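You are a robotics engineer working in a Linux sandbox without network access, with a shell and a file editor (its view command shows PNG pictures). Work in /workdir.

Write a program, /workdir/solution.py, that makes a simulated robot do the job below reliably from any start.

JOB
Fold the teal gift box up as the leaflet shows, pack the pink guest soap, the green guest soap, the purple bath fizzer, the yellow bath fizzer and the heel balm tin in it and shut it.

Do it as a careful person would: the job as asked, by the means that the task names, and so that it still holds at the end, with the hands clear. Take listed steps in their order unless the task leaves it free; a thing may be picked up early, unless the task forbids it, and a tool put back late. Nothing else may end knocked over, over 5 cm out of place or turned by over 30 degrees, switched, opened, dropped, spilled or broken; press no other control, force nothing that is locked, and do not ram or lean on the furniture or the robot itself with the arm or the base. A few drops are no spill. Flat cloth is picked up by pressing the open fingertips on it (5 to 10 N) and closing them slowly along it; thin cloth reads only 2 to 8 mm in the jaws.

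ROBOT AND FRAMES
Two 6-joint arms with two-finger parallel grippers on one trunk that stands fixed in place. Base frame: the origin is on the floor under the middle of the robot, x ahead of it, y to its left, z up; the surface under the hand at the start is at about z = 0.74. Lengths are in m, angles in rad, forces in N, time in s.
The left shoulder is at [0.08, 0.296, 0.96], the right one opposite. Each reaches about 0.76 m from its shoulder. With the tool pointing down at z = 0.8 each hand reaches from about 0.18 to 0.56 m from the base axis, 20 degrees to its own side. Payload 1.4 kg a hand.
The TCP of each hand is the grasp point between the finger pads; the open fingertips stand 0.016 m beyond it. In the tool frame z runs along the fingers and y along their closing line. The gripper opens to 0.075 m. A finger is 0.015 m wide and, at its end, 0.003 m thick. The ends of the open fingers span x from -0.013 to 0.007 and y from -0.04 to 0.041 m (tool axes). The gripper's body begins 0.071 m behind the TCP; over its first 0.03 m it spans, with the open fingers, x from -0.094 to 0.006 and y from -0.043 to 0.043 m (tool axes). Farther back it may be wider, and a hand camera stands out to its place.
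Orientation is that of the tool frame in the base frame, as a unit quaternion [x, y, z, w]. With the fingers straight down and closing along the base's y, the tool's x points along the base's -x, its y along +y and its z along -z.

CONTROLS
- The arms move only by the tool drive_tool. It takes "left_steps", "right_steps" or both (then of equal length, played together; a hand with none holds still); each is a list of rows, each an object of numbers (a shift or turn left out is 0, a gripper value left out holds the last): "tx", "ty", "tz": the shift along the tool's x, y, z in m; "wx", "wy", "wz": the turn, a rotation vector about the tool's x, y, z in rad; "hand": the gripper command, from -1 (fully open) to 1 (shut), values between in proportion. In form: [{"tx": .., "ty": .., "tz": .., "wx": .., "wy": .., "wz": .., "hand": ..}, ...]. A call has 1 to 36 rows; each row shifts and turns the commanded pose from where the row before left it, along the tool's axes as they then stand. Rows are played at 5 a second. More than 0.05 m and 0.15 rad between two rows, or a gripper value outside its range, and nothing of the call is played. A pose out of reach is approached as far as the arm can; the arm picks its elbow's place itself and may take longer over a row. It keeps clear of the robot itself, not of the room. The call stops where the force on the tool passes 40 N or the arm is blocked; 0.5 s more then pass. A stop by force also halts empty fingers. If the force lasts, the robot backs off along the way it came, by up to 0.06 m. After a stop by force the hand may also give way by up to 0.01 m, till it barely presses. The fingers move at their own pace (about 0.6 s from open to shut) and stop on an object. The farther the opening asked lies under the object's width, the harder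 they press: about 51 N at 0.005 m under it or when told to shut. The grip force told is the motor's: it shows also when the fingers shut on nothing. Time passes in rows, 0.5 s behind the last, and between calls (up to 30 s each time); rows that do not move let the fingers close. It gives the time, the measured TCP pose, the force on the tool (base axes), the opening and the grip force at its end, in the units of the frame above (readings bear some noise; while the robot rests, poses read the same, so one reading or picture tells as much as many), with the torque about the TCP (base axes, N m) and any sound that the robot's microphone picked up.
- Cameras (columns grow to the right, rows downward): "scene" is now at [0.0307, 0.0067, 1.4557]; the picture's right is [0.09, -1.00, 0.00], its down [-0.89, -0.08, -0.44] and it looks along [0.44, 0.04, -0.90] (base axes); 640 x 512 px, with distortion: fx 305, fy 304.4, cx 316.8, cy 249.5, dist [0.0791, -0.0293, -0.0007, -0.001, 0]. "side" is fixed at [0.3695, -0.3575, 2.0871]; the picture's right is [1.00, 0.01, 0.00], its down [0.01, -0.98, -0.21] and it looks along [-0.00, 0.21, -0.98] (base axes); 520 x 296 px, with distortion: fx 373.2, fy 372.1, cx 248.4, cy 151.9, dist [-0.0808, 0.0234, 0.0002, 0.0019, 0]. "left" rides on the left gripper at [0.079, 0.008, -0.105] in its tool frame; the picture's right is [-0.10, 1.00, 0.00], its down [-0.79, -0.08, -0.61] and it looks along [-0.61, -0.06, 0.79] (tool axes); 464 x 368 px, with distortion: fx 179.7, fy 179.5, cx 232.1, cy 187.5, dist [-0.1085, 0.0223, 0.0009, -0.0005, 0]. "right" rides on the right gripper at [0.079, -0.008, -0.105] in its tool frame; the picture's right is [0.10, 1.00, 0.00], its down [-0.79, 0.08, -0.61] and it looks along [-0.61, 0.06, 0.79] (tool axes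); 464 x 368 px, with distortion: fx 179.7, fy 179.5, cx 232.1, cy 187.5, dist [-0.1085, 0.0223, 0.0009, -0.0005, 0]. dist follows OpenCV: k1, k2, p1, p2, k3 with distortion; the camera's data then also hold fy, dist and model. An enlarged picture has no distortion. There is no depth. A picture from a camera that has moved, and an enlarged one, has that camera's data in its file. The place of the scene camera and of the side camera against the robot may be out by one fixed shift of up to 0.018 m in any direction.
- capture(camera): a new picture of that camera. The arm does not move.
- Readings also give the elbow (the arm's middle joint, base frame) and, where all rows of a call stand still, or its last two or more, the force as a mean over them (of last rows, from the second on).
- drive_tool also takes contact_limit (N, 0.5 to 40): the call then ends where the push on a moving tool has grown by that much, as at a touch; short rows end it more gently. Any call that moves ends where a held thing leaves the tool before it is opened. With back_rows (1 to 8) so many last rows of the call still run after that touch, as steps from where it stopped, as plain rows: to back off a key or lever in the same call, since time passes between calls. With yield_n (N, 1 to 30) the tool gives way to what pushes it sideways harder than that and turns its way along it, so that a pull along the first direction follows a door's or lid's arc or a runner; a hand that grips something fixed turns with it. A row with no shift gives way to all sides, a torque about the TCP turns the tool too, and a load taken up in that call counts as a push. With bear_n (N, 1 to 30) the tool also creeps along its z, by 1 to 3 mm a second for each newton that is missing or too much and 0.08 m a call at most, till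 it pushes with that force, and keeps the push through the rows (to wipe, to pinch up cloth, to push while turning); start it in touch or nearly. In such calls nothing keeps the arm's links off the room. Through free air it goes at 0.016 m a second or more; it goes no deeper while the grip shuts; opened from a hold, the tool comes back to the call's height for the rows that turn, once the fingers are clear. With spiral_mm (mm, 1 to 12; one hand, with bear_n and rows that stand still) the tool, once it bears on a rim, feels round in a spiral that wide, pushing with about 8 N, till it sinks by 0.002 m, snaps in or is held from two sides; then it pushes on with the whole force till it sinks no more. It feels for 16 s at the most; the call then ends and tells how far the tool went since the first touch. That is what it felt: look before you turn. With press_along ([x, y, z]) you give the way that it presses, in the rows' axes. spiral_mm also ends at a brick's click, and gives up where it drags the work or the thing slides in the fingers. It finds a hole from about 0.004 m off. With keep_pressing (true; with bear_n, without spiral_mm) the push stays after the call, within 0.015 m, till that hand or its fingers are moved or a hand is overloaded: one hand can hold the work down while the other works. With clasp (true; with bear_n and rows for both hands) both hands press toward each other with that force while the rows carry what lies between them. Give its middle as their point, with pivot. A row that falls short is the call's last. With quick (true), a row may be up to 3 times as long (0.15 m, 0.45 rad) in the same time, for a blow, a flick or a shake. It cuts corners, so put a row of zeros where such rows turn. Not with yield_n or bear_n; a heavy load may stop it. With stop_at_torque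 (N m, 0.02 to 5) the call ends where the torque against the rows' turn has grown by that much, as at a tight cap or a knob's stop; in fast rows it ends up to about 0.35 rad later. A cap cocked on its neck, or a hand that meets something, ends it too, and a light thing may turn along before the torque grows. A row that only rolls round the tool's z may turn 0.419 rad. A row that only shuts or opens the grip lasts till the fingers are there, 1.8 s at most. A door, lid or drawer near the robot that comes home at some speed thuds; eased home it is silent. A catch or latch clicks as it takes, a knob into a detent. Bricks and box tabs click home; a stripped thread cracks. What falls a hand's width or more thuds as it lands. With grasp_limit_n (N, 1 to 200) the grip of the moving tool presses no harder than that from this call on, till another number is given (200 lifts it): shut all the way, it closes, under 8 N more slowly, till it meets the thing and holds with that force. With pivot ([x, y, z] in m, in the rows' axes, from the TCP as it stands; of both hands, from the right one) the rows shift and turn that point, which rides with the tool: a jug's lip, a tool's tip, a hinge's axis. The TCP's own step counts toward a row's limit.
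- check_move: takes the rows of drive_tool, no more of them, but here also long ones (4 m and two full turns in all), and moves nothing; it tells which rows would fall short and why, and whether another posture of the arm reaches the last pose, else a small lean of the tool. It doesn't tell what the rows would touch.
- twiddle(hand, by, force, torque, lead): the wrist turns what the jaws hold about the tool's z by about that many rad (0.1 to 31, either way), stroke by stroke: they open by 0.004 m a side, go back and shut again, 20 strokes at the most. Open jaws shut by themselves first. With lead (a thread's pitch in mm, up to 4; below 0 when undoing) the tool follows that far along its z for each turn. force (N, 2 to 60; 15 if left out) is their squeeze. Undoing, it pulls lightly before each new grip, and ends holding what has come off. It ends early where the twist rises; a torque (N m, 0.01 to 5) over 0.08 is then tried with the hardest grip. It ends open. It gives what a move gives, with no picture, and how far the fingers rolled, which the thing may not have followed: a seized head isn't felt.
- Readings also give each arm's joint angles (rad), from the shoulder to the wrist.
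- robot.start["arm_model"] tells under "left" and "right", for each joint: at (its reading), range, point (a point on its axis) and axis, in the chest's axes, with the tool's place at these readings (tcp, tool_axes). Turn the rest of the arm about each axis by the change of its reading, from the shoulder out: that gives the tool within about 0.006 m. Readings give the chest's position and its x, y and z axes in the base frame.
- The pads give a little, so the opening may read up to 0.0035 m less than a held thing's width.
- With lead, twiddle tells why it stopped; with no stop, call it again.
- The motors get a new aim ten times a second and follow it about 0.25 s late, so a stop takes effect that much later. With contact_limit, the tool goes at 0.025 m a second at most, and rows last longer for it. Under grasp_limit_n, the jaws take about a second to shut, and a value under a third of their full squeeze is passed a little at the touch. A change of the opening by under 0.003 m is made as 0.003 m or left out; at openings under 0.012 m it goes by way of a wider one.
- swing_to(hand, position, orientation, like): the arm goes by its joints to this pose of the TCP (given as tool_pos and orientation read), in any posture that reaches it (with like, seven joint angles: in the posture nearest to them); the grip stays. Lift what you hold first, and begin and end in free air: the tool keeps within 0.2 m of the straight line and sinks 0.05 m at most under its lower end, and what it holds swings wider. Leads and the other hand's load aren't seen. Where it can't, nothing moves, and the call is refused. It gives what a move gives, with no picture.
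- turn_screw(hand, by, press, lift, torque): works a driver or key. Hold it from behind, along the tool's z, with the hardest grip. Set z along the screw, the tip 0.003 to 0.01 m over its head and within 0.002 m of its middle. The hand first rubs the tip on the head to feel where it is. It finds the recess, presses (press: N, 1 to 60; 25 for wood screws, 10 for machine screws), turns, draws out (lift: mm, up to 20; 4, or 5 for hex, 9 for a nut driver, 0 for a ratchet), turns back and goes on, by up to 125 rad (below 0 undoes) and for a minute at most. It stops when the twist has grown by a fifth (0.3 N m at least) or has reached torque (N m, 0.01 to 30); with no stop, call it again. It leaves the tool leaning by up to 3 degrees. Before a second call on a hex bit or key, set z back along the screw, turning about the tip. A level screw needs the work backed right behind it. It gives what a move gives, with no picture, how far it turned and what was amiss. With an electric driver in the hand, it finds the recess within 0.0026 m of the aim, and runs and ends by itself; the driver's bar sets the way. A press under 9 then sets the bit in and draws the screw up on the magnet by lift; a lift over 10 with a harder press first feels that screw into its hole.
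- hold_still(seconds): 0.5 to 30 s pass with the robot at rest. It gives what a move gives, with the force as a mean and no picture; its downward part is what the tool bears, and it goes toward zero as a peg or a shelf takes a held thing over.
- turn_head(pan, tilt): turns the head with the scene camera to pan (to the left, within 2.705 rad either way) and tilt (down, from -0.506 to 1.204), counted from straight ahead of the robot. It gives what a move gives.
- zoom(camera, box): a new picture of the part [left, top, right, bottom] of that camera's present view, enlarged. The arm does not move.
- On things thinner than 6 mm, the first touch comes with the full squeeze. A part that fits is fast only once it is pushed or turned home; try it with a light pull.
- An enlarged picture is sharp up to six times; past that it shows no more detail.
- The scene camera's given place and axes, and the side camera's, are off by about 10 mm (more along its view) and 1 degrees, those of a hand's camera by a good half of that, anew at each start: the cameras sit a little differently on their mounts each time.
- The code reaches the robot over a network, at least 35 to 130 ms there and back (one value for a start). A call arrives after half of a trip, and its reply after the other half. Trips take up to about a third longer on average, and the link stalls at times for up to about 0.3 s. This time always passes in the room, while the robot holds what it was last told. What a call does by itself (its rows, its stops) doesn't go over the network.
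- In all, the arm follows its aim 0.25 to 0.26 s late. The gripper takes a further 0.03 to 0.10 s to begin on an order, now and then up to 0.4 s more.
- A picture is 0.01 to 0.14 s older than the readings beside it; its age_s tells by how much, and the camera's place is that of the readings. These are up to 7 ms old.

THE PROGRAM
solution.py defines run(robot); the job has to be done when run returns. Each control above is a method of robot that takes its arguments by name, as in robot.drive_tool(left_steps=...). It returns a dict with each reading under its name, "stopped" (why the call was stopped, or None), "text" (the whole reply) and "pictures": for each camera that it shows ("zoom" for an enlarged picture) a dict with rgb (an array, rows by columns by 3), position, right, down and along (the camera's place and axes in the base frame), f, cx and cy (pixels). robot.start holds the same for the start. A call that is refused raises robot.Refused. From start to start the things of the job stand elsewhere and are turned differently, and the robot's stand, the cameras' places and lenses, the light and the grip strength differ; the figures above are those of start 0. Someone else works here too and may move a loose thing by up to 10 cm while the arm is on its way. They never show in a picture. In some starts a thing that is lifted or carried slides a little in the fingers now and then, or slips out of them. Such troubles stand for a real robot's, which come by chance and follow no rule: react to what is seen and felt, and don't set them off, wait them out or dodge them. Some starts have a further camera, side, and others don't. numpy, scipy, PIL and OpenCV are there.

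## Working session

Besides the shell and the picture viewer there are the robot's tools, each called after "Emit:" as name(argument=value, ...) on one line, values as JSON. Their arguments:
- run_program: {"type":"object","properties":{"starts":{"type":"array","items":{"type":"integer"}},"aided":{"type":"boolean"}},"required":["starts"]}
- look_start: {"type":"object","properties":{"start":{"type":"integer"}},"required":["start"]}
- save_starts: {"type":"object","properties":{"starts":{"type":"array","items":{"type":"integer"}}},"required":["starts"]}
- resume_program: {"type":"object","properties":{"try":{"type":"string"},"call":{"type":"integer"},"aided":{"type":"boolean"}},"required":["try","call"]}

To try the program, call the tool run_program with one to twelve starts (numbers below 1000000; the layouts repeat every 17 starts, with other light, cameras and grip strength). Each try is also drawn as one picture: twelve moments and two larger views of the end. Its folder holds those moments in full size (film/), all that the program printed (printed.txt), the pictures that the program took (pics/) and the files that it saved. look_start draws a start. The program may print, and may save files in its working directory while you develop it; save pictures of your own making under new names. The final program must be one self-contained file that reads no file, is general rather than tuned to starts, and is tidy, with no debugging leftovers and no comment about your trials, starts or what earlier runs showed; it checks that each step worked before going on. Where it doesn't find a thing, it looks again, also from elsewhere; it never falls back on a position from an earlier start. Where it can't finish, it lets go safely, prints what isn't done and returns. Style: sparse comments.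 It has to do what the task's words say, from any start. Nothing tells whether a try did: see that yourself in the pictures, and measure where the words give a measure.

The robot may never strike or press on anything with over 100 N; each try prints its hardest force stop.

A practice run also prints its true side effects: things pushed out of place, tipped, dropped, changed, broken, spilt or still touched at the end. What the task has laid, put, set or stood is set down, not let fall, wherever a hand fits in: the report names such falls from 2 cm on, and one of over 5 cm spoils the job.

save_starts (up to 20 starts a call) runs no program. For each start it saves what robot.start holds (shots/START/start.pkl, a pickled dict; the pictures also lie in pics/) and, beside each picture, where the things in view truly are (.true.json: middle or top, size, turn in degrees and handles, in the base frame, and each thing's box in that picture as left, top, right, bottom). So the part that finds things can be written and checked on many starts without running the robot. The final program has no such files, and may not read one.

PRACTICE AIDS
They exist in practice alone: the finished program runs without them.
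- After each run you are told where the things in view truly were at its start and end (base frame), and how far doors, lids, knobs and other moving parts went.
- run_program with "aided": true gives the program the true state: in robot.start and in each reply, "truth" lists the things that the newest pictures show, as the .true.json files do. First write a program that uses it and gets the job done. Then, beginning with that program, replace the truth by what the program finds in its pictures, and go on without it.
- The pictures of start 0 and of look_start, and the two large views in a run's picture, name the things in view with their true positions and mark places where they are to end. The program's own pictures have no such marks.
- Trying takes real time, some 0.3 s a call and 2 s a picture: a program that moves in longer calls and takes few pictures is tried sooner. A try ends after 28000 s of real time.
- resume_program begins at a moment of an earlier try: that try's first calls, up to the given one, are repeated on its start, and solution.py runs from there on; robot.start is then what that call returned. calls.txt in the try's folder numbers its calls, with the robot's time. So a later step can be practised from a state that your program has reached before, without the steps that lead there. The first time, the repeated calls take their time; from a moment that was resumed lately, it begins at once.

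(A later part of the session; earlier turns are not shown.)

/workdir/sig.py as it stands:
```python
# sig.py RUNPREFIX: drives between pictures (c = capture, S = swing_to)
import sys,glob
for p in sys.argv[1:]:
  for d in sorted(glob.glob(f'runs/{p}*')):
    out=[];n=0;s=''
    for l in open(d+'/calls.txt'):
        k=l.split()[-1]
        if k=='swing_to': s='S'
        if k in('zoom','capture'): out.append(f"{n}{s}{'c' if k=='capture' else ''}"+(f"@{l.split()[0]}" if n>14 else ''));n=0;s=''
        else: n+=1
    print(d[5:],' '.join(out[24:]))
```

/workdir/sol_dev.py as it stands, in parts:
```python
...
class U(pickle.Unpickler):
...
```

```bash
cd /workdir; ls runs/128_start1078/film runs/128_start1078/pics | tail -32 | tr '\n' ' '; python sig.py 128 | cut -c1-420; python - <<'E'
import glob,cv2,numpy as np
T=[]
for d in sorted(glob.glob('runs/128_*')):
    z=sorted(glob.glob(d+'/pics/*zoom*.png'))
    row=[]
    for f in (z[-1],):
        im=cv2.resize(cv2.imread(f),(400,320),interpolation=cv2.INTER_AREA); cv2.putText(im,d[-4:],(5,20),0,0.7,(0,0,255),2); row.append(im)
    T.append(np.hstack(row))
cv2.imwrite('/tmp/e.png',np.vstack([np.hstack(T[i:i+4]) for i in (0,4,8)]))
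E
```

```text
556_left.json 556_left.png 566_zoom.json 566_zoom.png 567_zoom.json 567_zoom.png 573_left.json 573_left.png 583_zoom.json 583_zoom.png 584_zoom.json 584_zoom.png 589_left.json 589_left.png 601_zoom.json 601_zoom.png 602_zoom.json 602_zoom.png 604_zoom.json 604_zoom.png 610_zoom.json 610_zoom.png 619_zoom.json 619_zoom.png 637_zoom.json 637_zoom.png 640_zoom.json 640_zoom.png 651_zoom.json 651_zoom.png 652_zoom.json 652_zoom.png 128_start1067 0 0 0c 1 7 1 6 1 6 1 8 1 5 1 6 1 7 1 8 1 5 1 7 1 7 1 6 1 6 1 4 1 6 1 4 1 4 1 5 10 1 27@262 0 1 6 1 7 1 1 9 1 4 1 5 1 5 1 5 1 7 1 13 1 6 1 7 1 6 1 4 2 4 7 1 6 3 1 4c 10 0 3c 11 0 3c 9 0 4c 10 0 4c 6 0 4c 11 0 1 4 8 16@549 2 9 0
128_start1068 0 0 0c 1 7 1 7 1 7 1 8 1 5 1 8 1 5 1 6 1 7 1 9 1 9 1 7 1 7 1 6 1 6 1 5 1 4 1 6 1 5 1 5 10 1 30@293 0 1 7 1 7 1 9 1 5 1 6 1 7 1 7 1 9 1 7 1 7 1 8 1 5 2 3 7 1 6 3 1 3c 9 0 3c 9 0 3c 9 0 3c 9 0 3c 10 0 1 5 8 15@553 2 10 0
128_start1069 0 0 0c 1 6 1 7 1 8 1 5 1 9 1 5 1 7 1 7 1 9 1 7 1 7 1 6 1 5 1 5 1 4 1 4 1 4 1 5 9 1 28@265 0 1 7 1 7 1 9 1 5 1 7 1 7 1 6 1 9 1 14 1 7 1 7 1 7 1 4 2 4 6 1 5 3 1 4c 10 0 4c 10 0 4c 11 0 4c 10 0 2c 7 0 4Sc 11 0 1 4 8S 15@561 2 10 0
128_start1071 0 0 0c 1 7 1 6 1 8 1 4 1 7 1 5 1 9 1 7 1 5 1 6 1 4 1 4 1 6 1 4 1 6 1 6 1 4 1 3 10 1 30@259 0 1 7 1 6 1 9 1 5 1 7 1 7 1 7 1 9 1 7 1 7 1 8 1 5 2 3 7 1 5 3 1 3c 10 0 3c 10 0 3c 9 0 4c 11 0 4c 10 0 1 4 8 15@523 2 9 0
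128_start1073 0 0 0c 1 6 1 6 1 8 1 5 1 7 1 6 1 1 9 1 6 1 5 1 5 1 5 1 4 1 4 1 4 1 5 1 4 9 1 29@241 0 1 7 1 7 1 8 1 5 1 7 1 6 1 6 1 8 1 7 1 6 1 4 2 4 5 1 6 3 1 4c 11 0 2c 10 0 3c 10 0 3c 10 0 2c 10 0 1 5 8 16@489 2 9 0
128_start1075 0 0 0c 1 6 1 7 1 9 1 5 1 7 1 7 1 9 1 7 1 6 1 5 1 5 1 6 1 6 1 5 1 4 9 1 29@241 0 1 7 1 1 7 1 9 1 5 1 7 1 7 1 7 1 9 1 7 1 7 1 8 1 5 2 3 7 1 4 3 1 3c 11 0 4c 10 0 3c 10 0 3c 10 0 3c 9 0 1 4 8 16@507 2 10 0
128_start1076 0 0 0c 5 1 6 1 6 1 6 1 8 1 4 1 8 1 4 1 6 1 6 1 9 1 6 1 4 1 4 1 5 1 4 1 5 1 4 1 5 1 3 10 1 30S@270 0 1 7 1 6 1 6 1 9 1 5 1 6 1 7 1 7 1 9 1 15@378 1 7 1 6 1 8 1 5 2 3S 6 1 5 3 1 3c 9 0 2c 7 0 4Sc 10 0 3c 9 0 3c 10 0 3c 8 0 1 4 9S 15@566 2 9 0 1 3 5
128_start1077 0 0 0c 1 6 1 7 1 7 1 7 1 8 1 4 1 7 1 5 1 7 1 6 1 7 1 8 1 6 1 4 1 6 1 5 1 6 1 6 1 5 1 5 9 1 30@285 0 1 5 1 7 1 7 1 17S@334 1 5 1 6 1 6 1 6 1 6 1 8 1 16@408 1 6 1 7 1 7 1 4 2 5S 6 1 6 3 1 3c 9 0 3c 6 0 3c 9 0 4c 9 0 4c 11 0 4c 10 0 1 5 7 14 2 10 0
128_start1078 0 0 0c 1 7 1 7 1 5 1 9 1 5 1 9 1 5 1 7 1 7 1 1 9 1 9 1 7 1 6 1 6 1 6 1 5 1 4 1 5 1 5 1 4 9 1 29@291 0 1 7 1 7 1 7 1 5 1 7 1 7 1 7 1 8 1 16@390 1 7 1 7 1 8 1 5 2 4 7 1 6 3 1 4c 11 0 4c 10 0 4c 9 0 4c 9 0 4c 10 0 1 5 8 16@578 2 10 0
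128_start1080 0 0 0c 1 7 1 6 1 6 1 9 1 5 1 8 1 4 1 7 1 7 1 6 1 8 1 9 1 6 1 7 1 6 1 5 1 4 1 5 1 6 1 4 1 4 1 4 9 1 16@288 1 5S 26S@323 0 1 7 1 6 1 8 1 4 1 5 1 7 1 7 1 8 1 13 1 7 1 6 1 7 1 4 2 4 7 1 4 3 1 3c 9 0 3c 9 0 4c 9 0 3c 9 0 4c 11 0 1 5 6 16@592 2 9 0
128_start1082 0 0 0c 1 6 1 7 1 9 1 4 1 7 1 7 1 8 1 7 1 6 1 6 1 5 1 6 1 5 1 5 1 4 10 1 30@241 0 1 7 1 7 1 9 1 5 1 7 1 7 1 7 1 9 1 6 1 6 1 8 1 5 2 3 7 1 4 3 1 4c 11 0 4c 10 0 3c 9 0 3c 2 0 3c 10 0 4c 11 0 1 4 8 15@513 2 10 0
128_start1083 0 0 0c 5 1 7 1 6 1 9 1 5 1 7 1 7 1 9 1 9 1 7 1 6 1 6 1 5 1 4 1 4 1 4 1 4 9 1 30@256 0 1 7 1 7 1 1 9 1 5 1 7 1 7 1 6 1 7 1 9 1 7 1 7 1 8 1 5 2 4 7 1 6 3 1 4c 11 0 4c 10 0 4c 10 0 4c 11 0 4c 9 0 1 5 8 15@539 2 10 0 1 4 6
```

View /tmp/e.png

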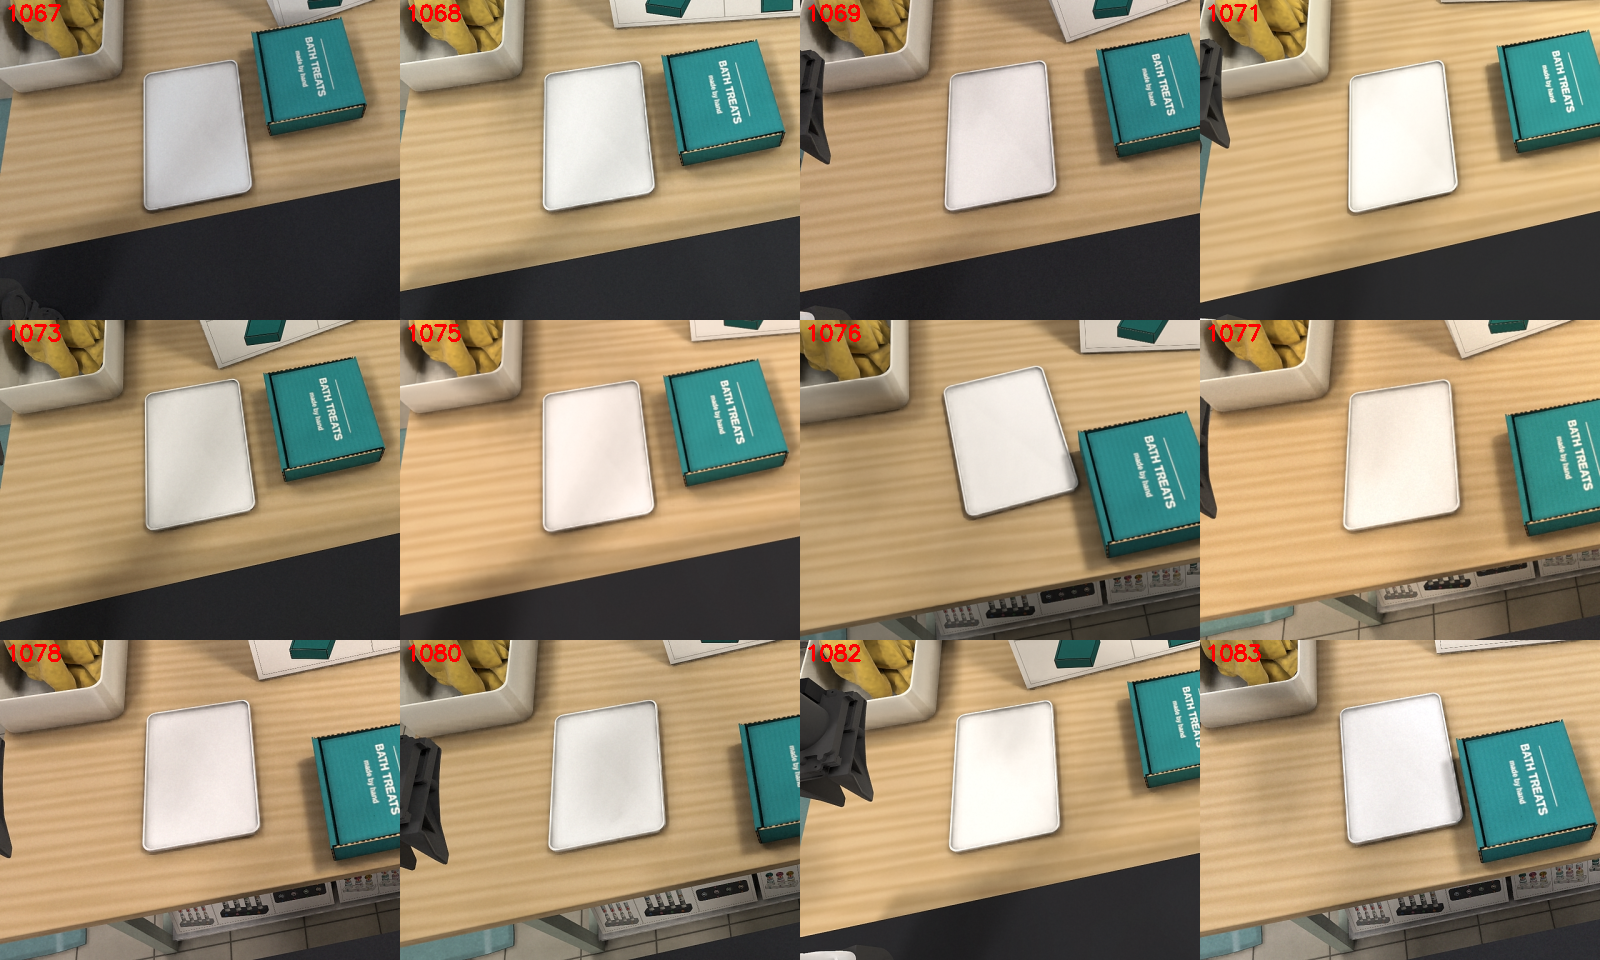

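```bash
cd /workdir; python - <<'E'
import glob,cv2,numpy as np,re
def lab(f,t,s=(320,256)):
    im=cv2.resize(cv2.imread(f),s,interpolation=cv2.INTER_AREA); cv2.putText(im,t,(5,20),0,0.6,(0,0,255),2); return im
T=[];U=[]
for d in sorted(glob.glob('runs/128_*')):
    P=sorted(glob.glob(d+'/pics/*.png'),key=lambda f:int(re.match(r'\d+',f.split('/')[-1])[0]))
    idx=[i for i,f in enumerate(P) if 'left' in f.split('/')[-1] and i>40]
    T.append(lab(P[idx[-1]+1],d[-4:],(400,320)))
    if len(idx)>5: U.append(np.hstack([lab(P[i+2],f'{d[-4:]} after {k+1}',(266,213)) for k,i in enumerate(idx[:6])]))
cv2.imwrite('/tmp/e.png',np.vstack([np.hstack(T[i:i+4]) for i in (0,4,8)])); cv2.imwrite('/tmp/f.png',np.vstack(U))
E
```

```text
(no output)
```

View /tmp/e.png

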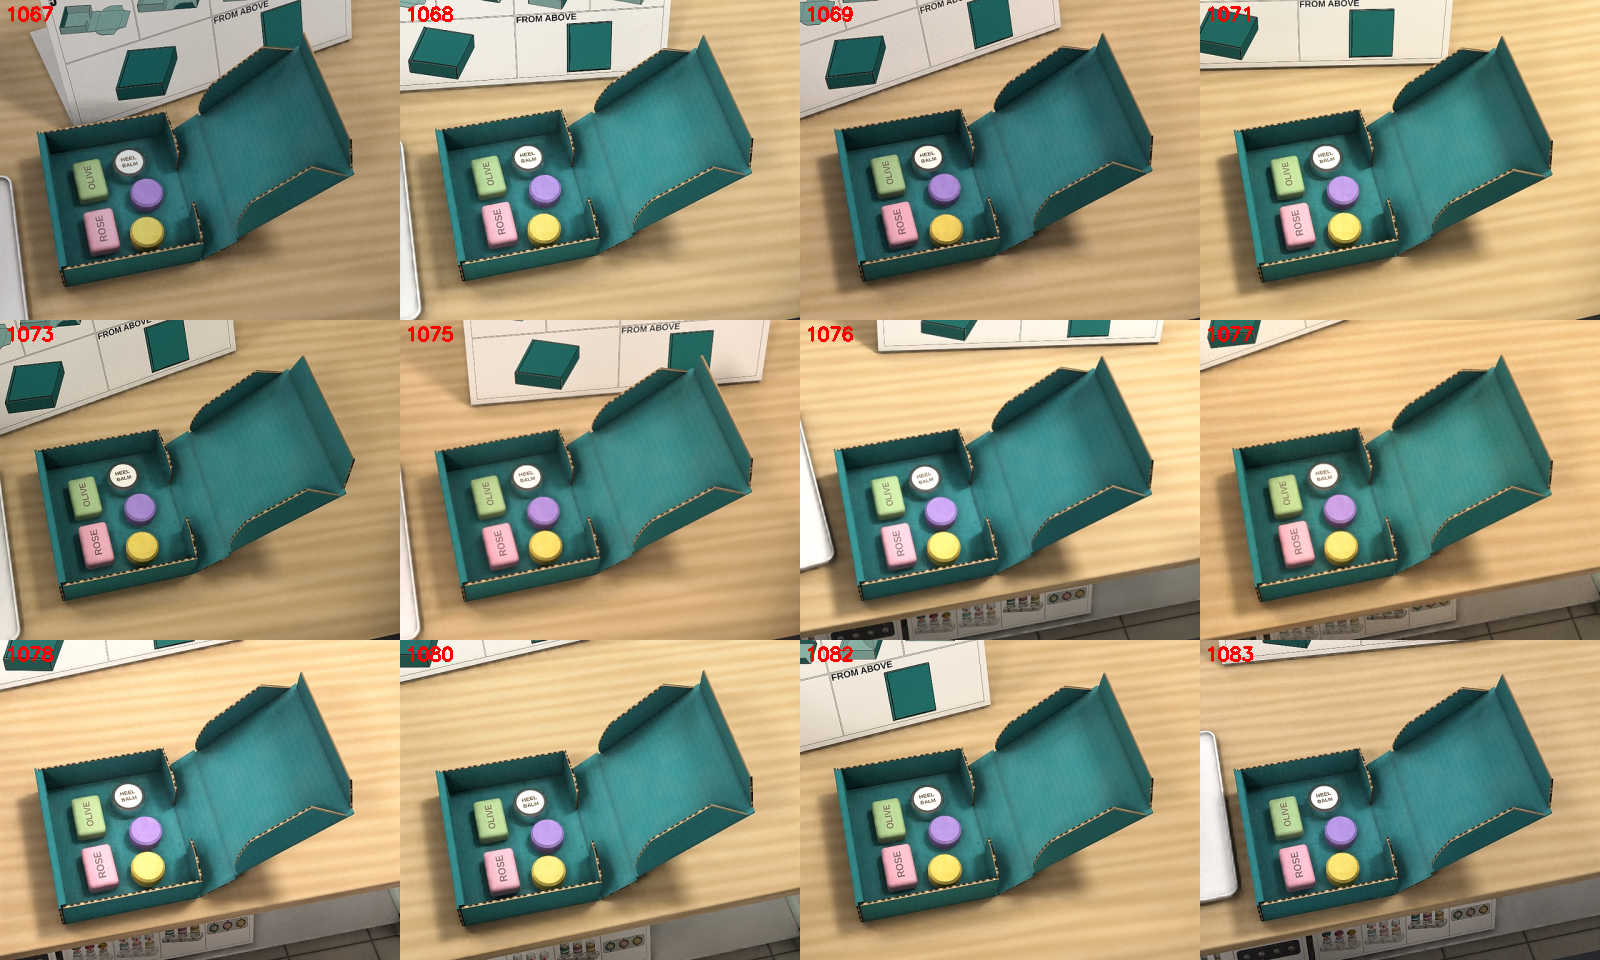

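View /tmp/f.png

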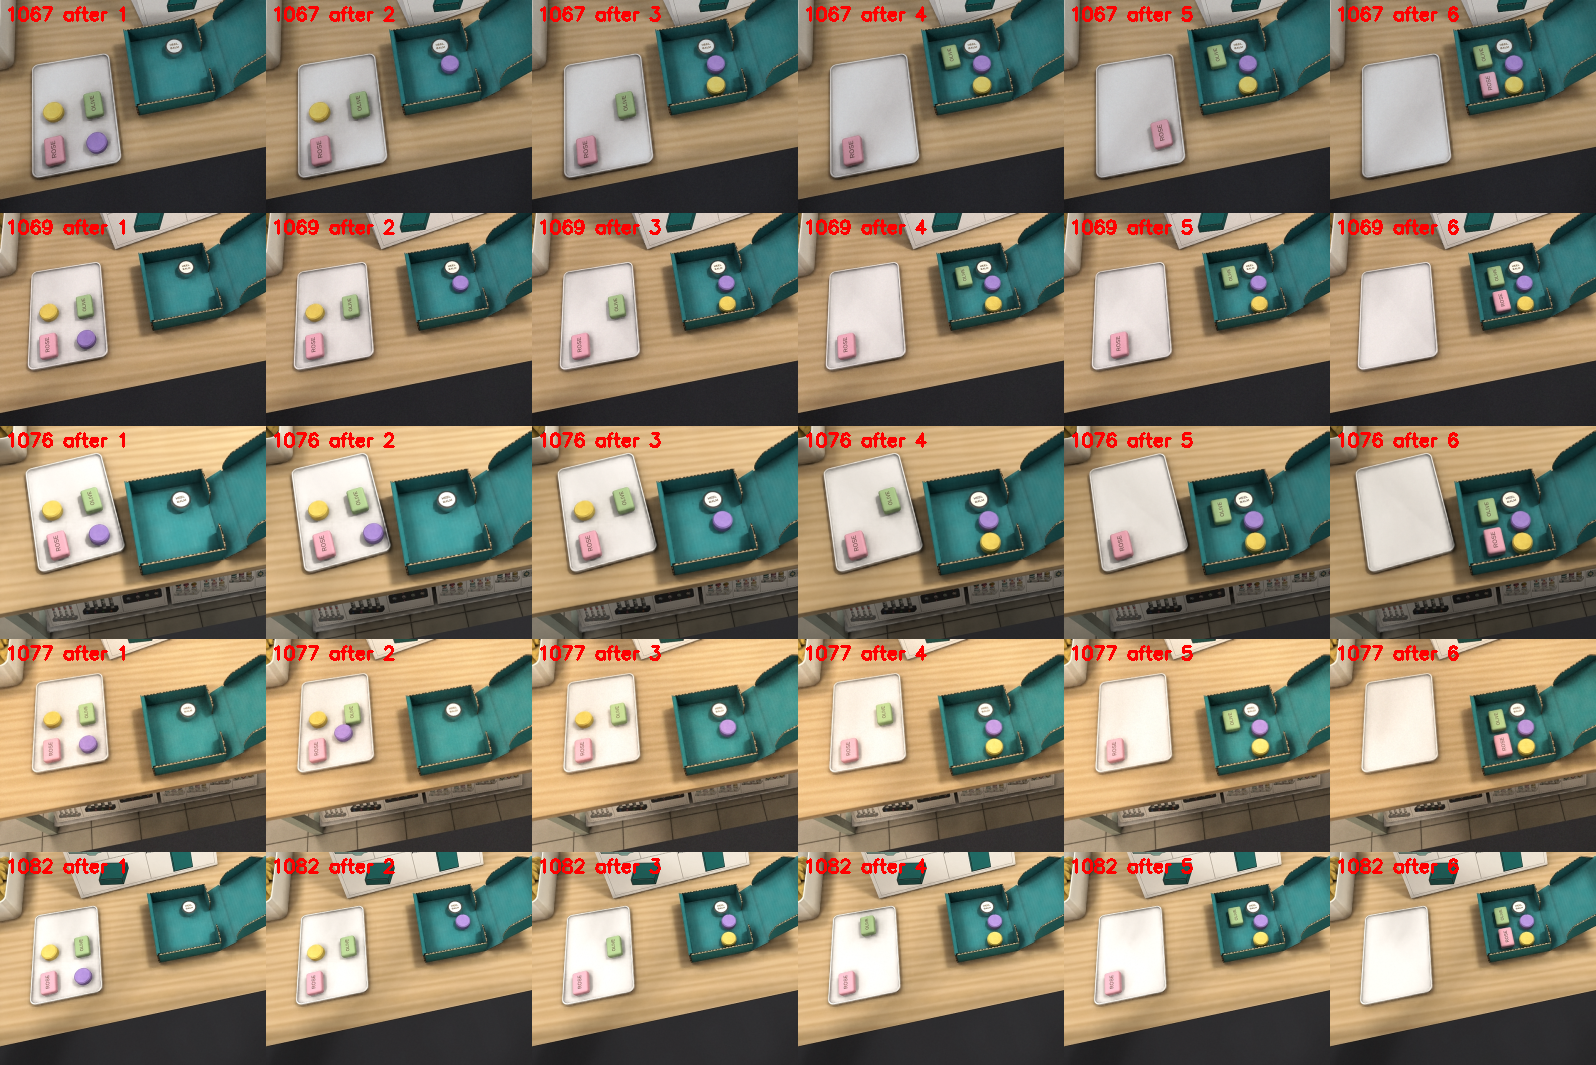

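```bash
cd /workdir; cmp solution.py sol_128.py && echo same
```

```text
same
```

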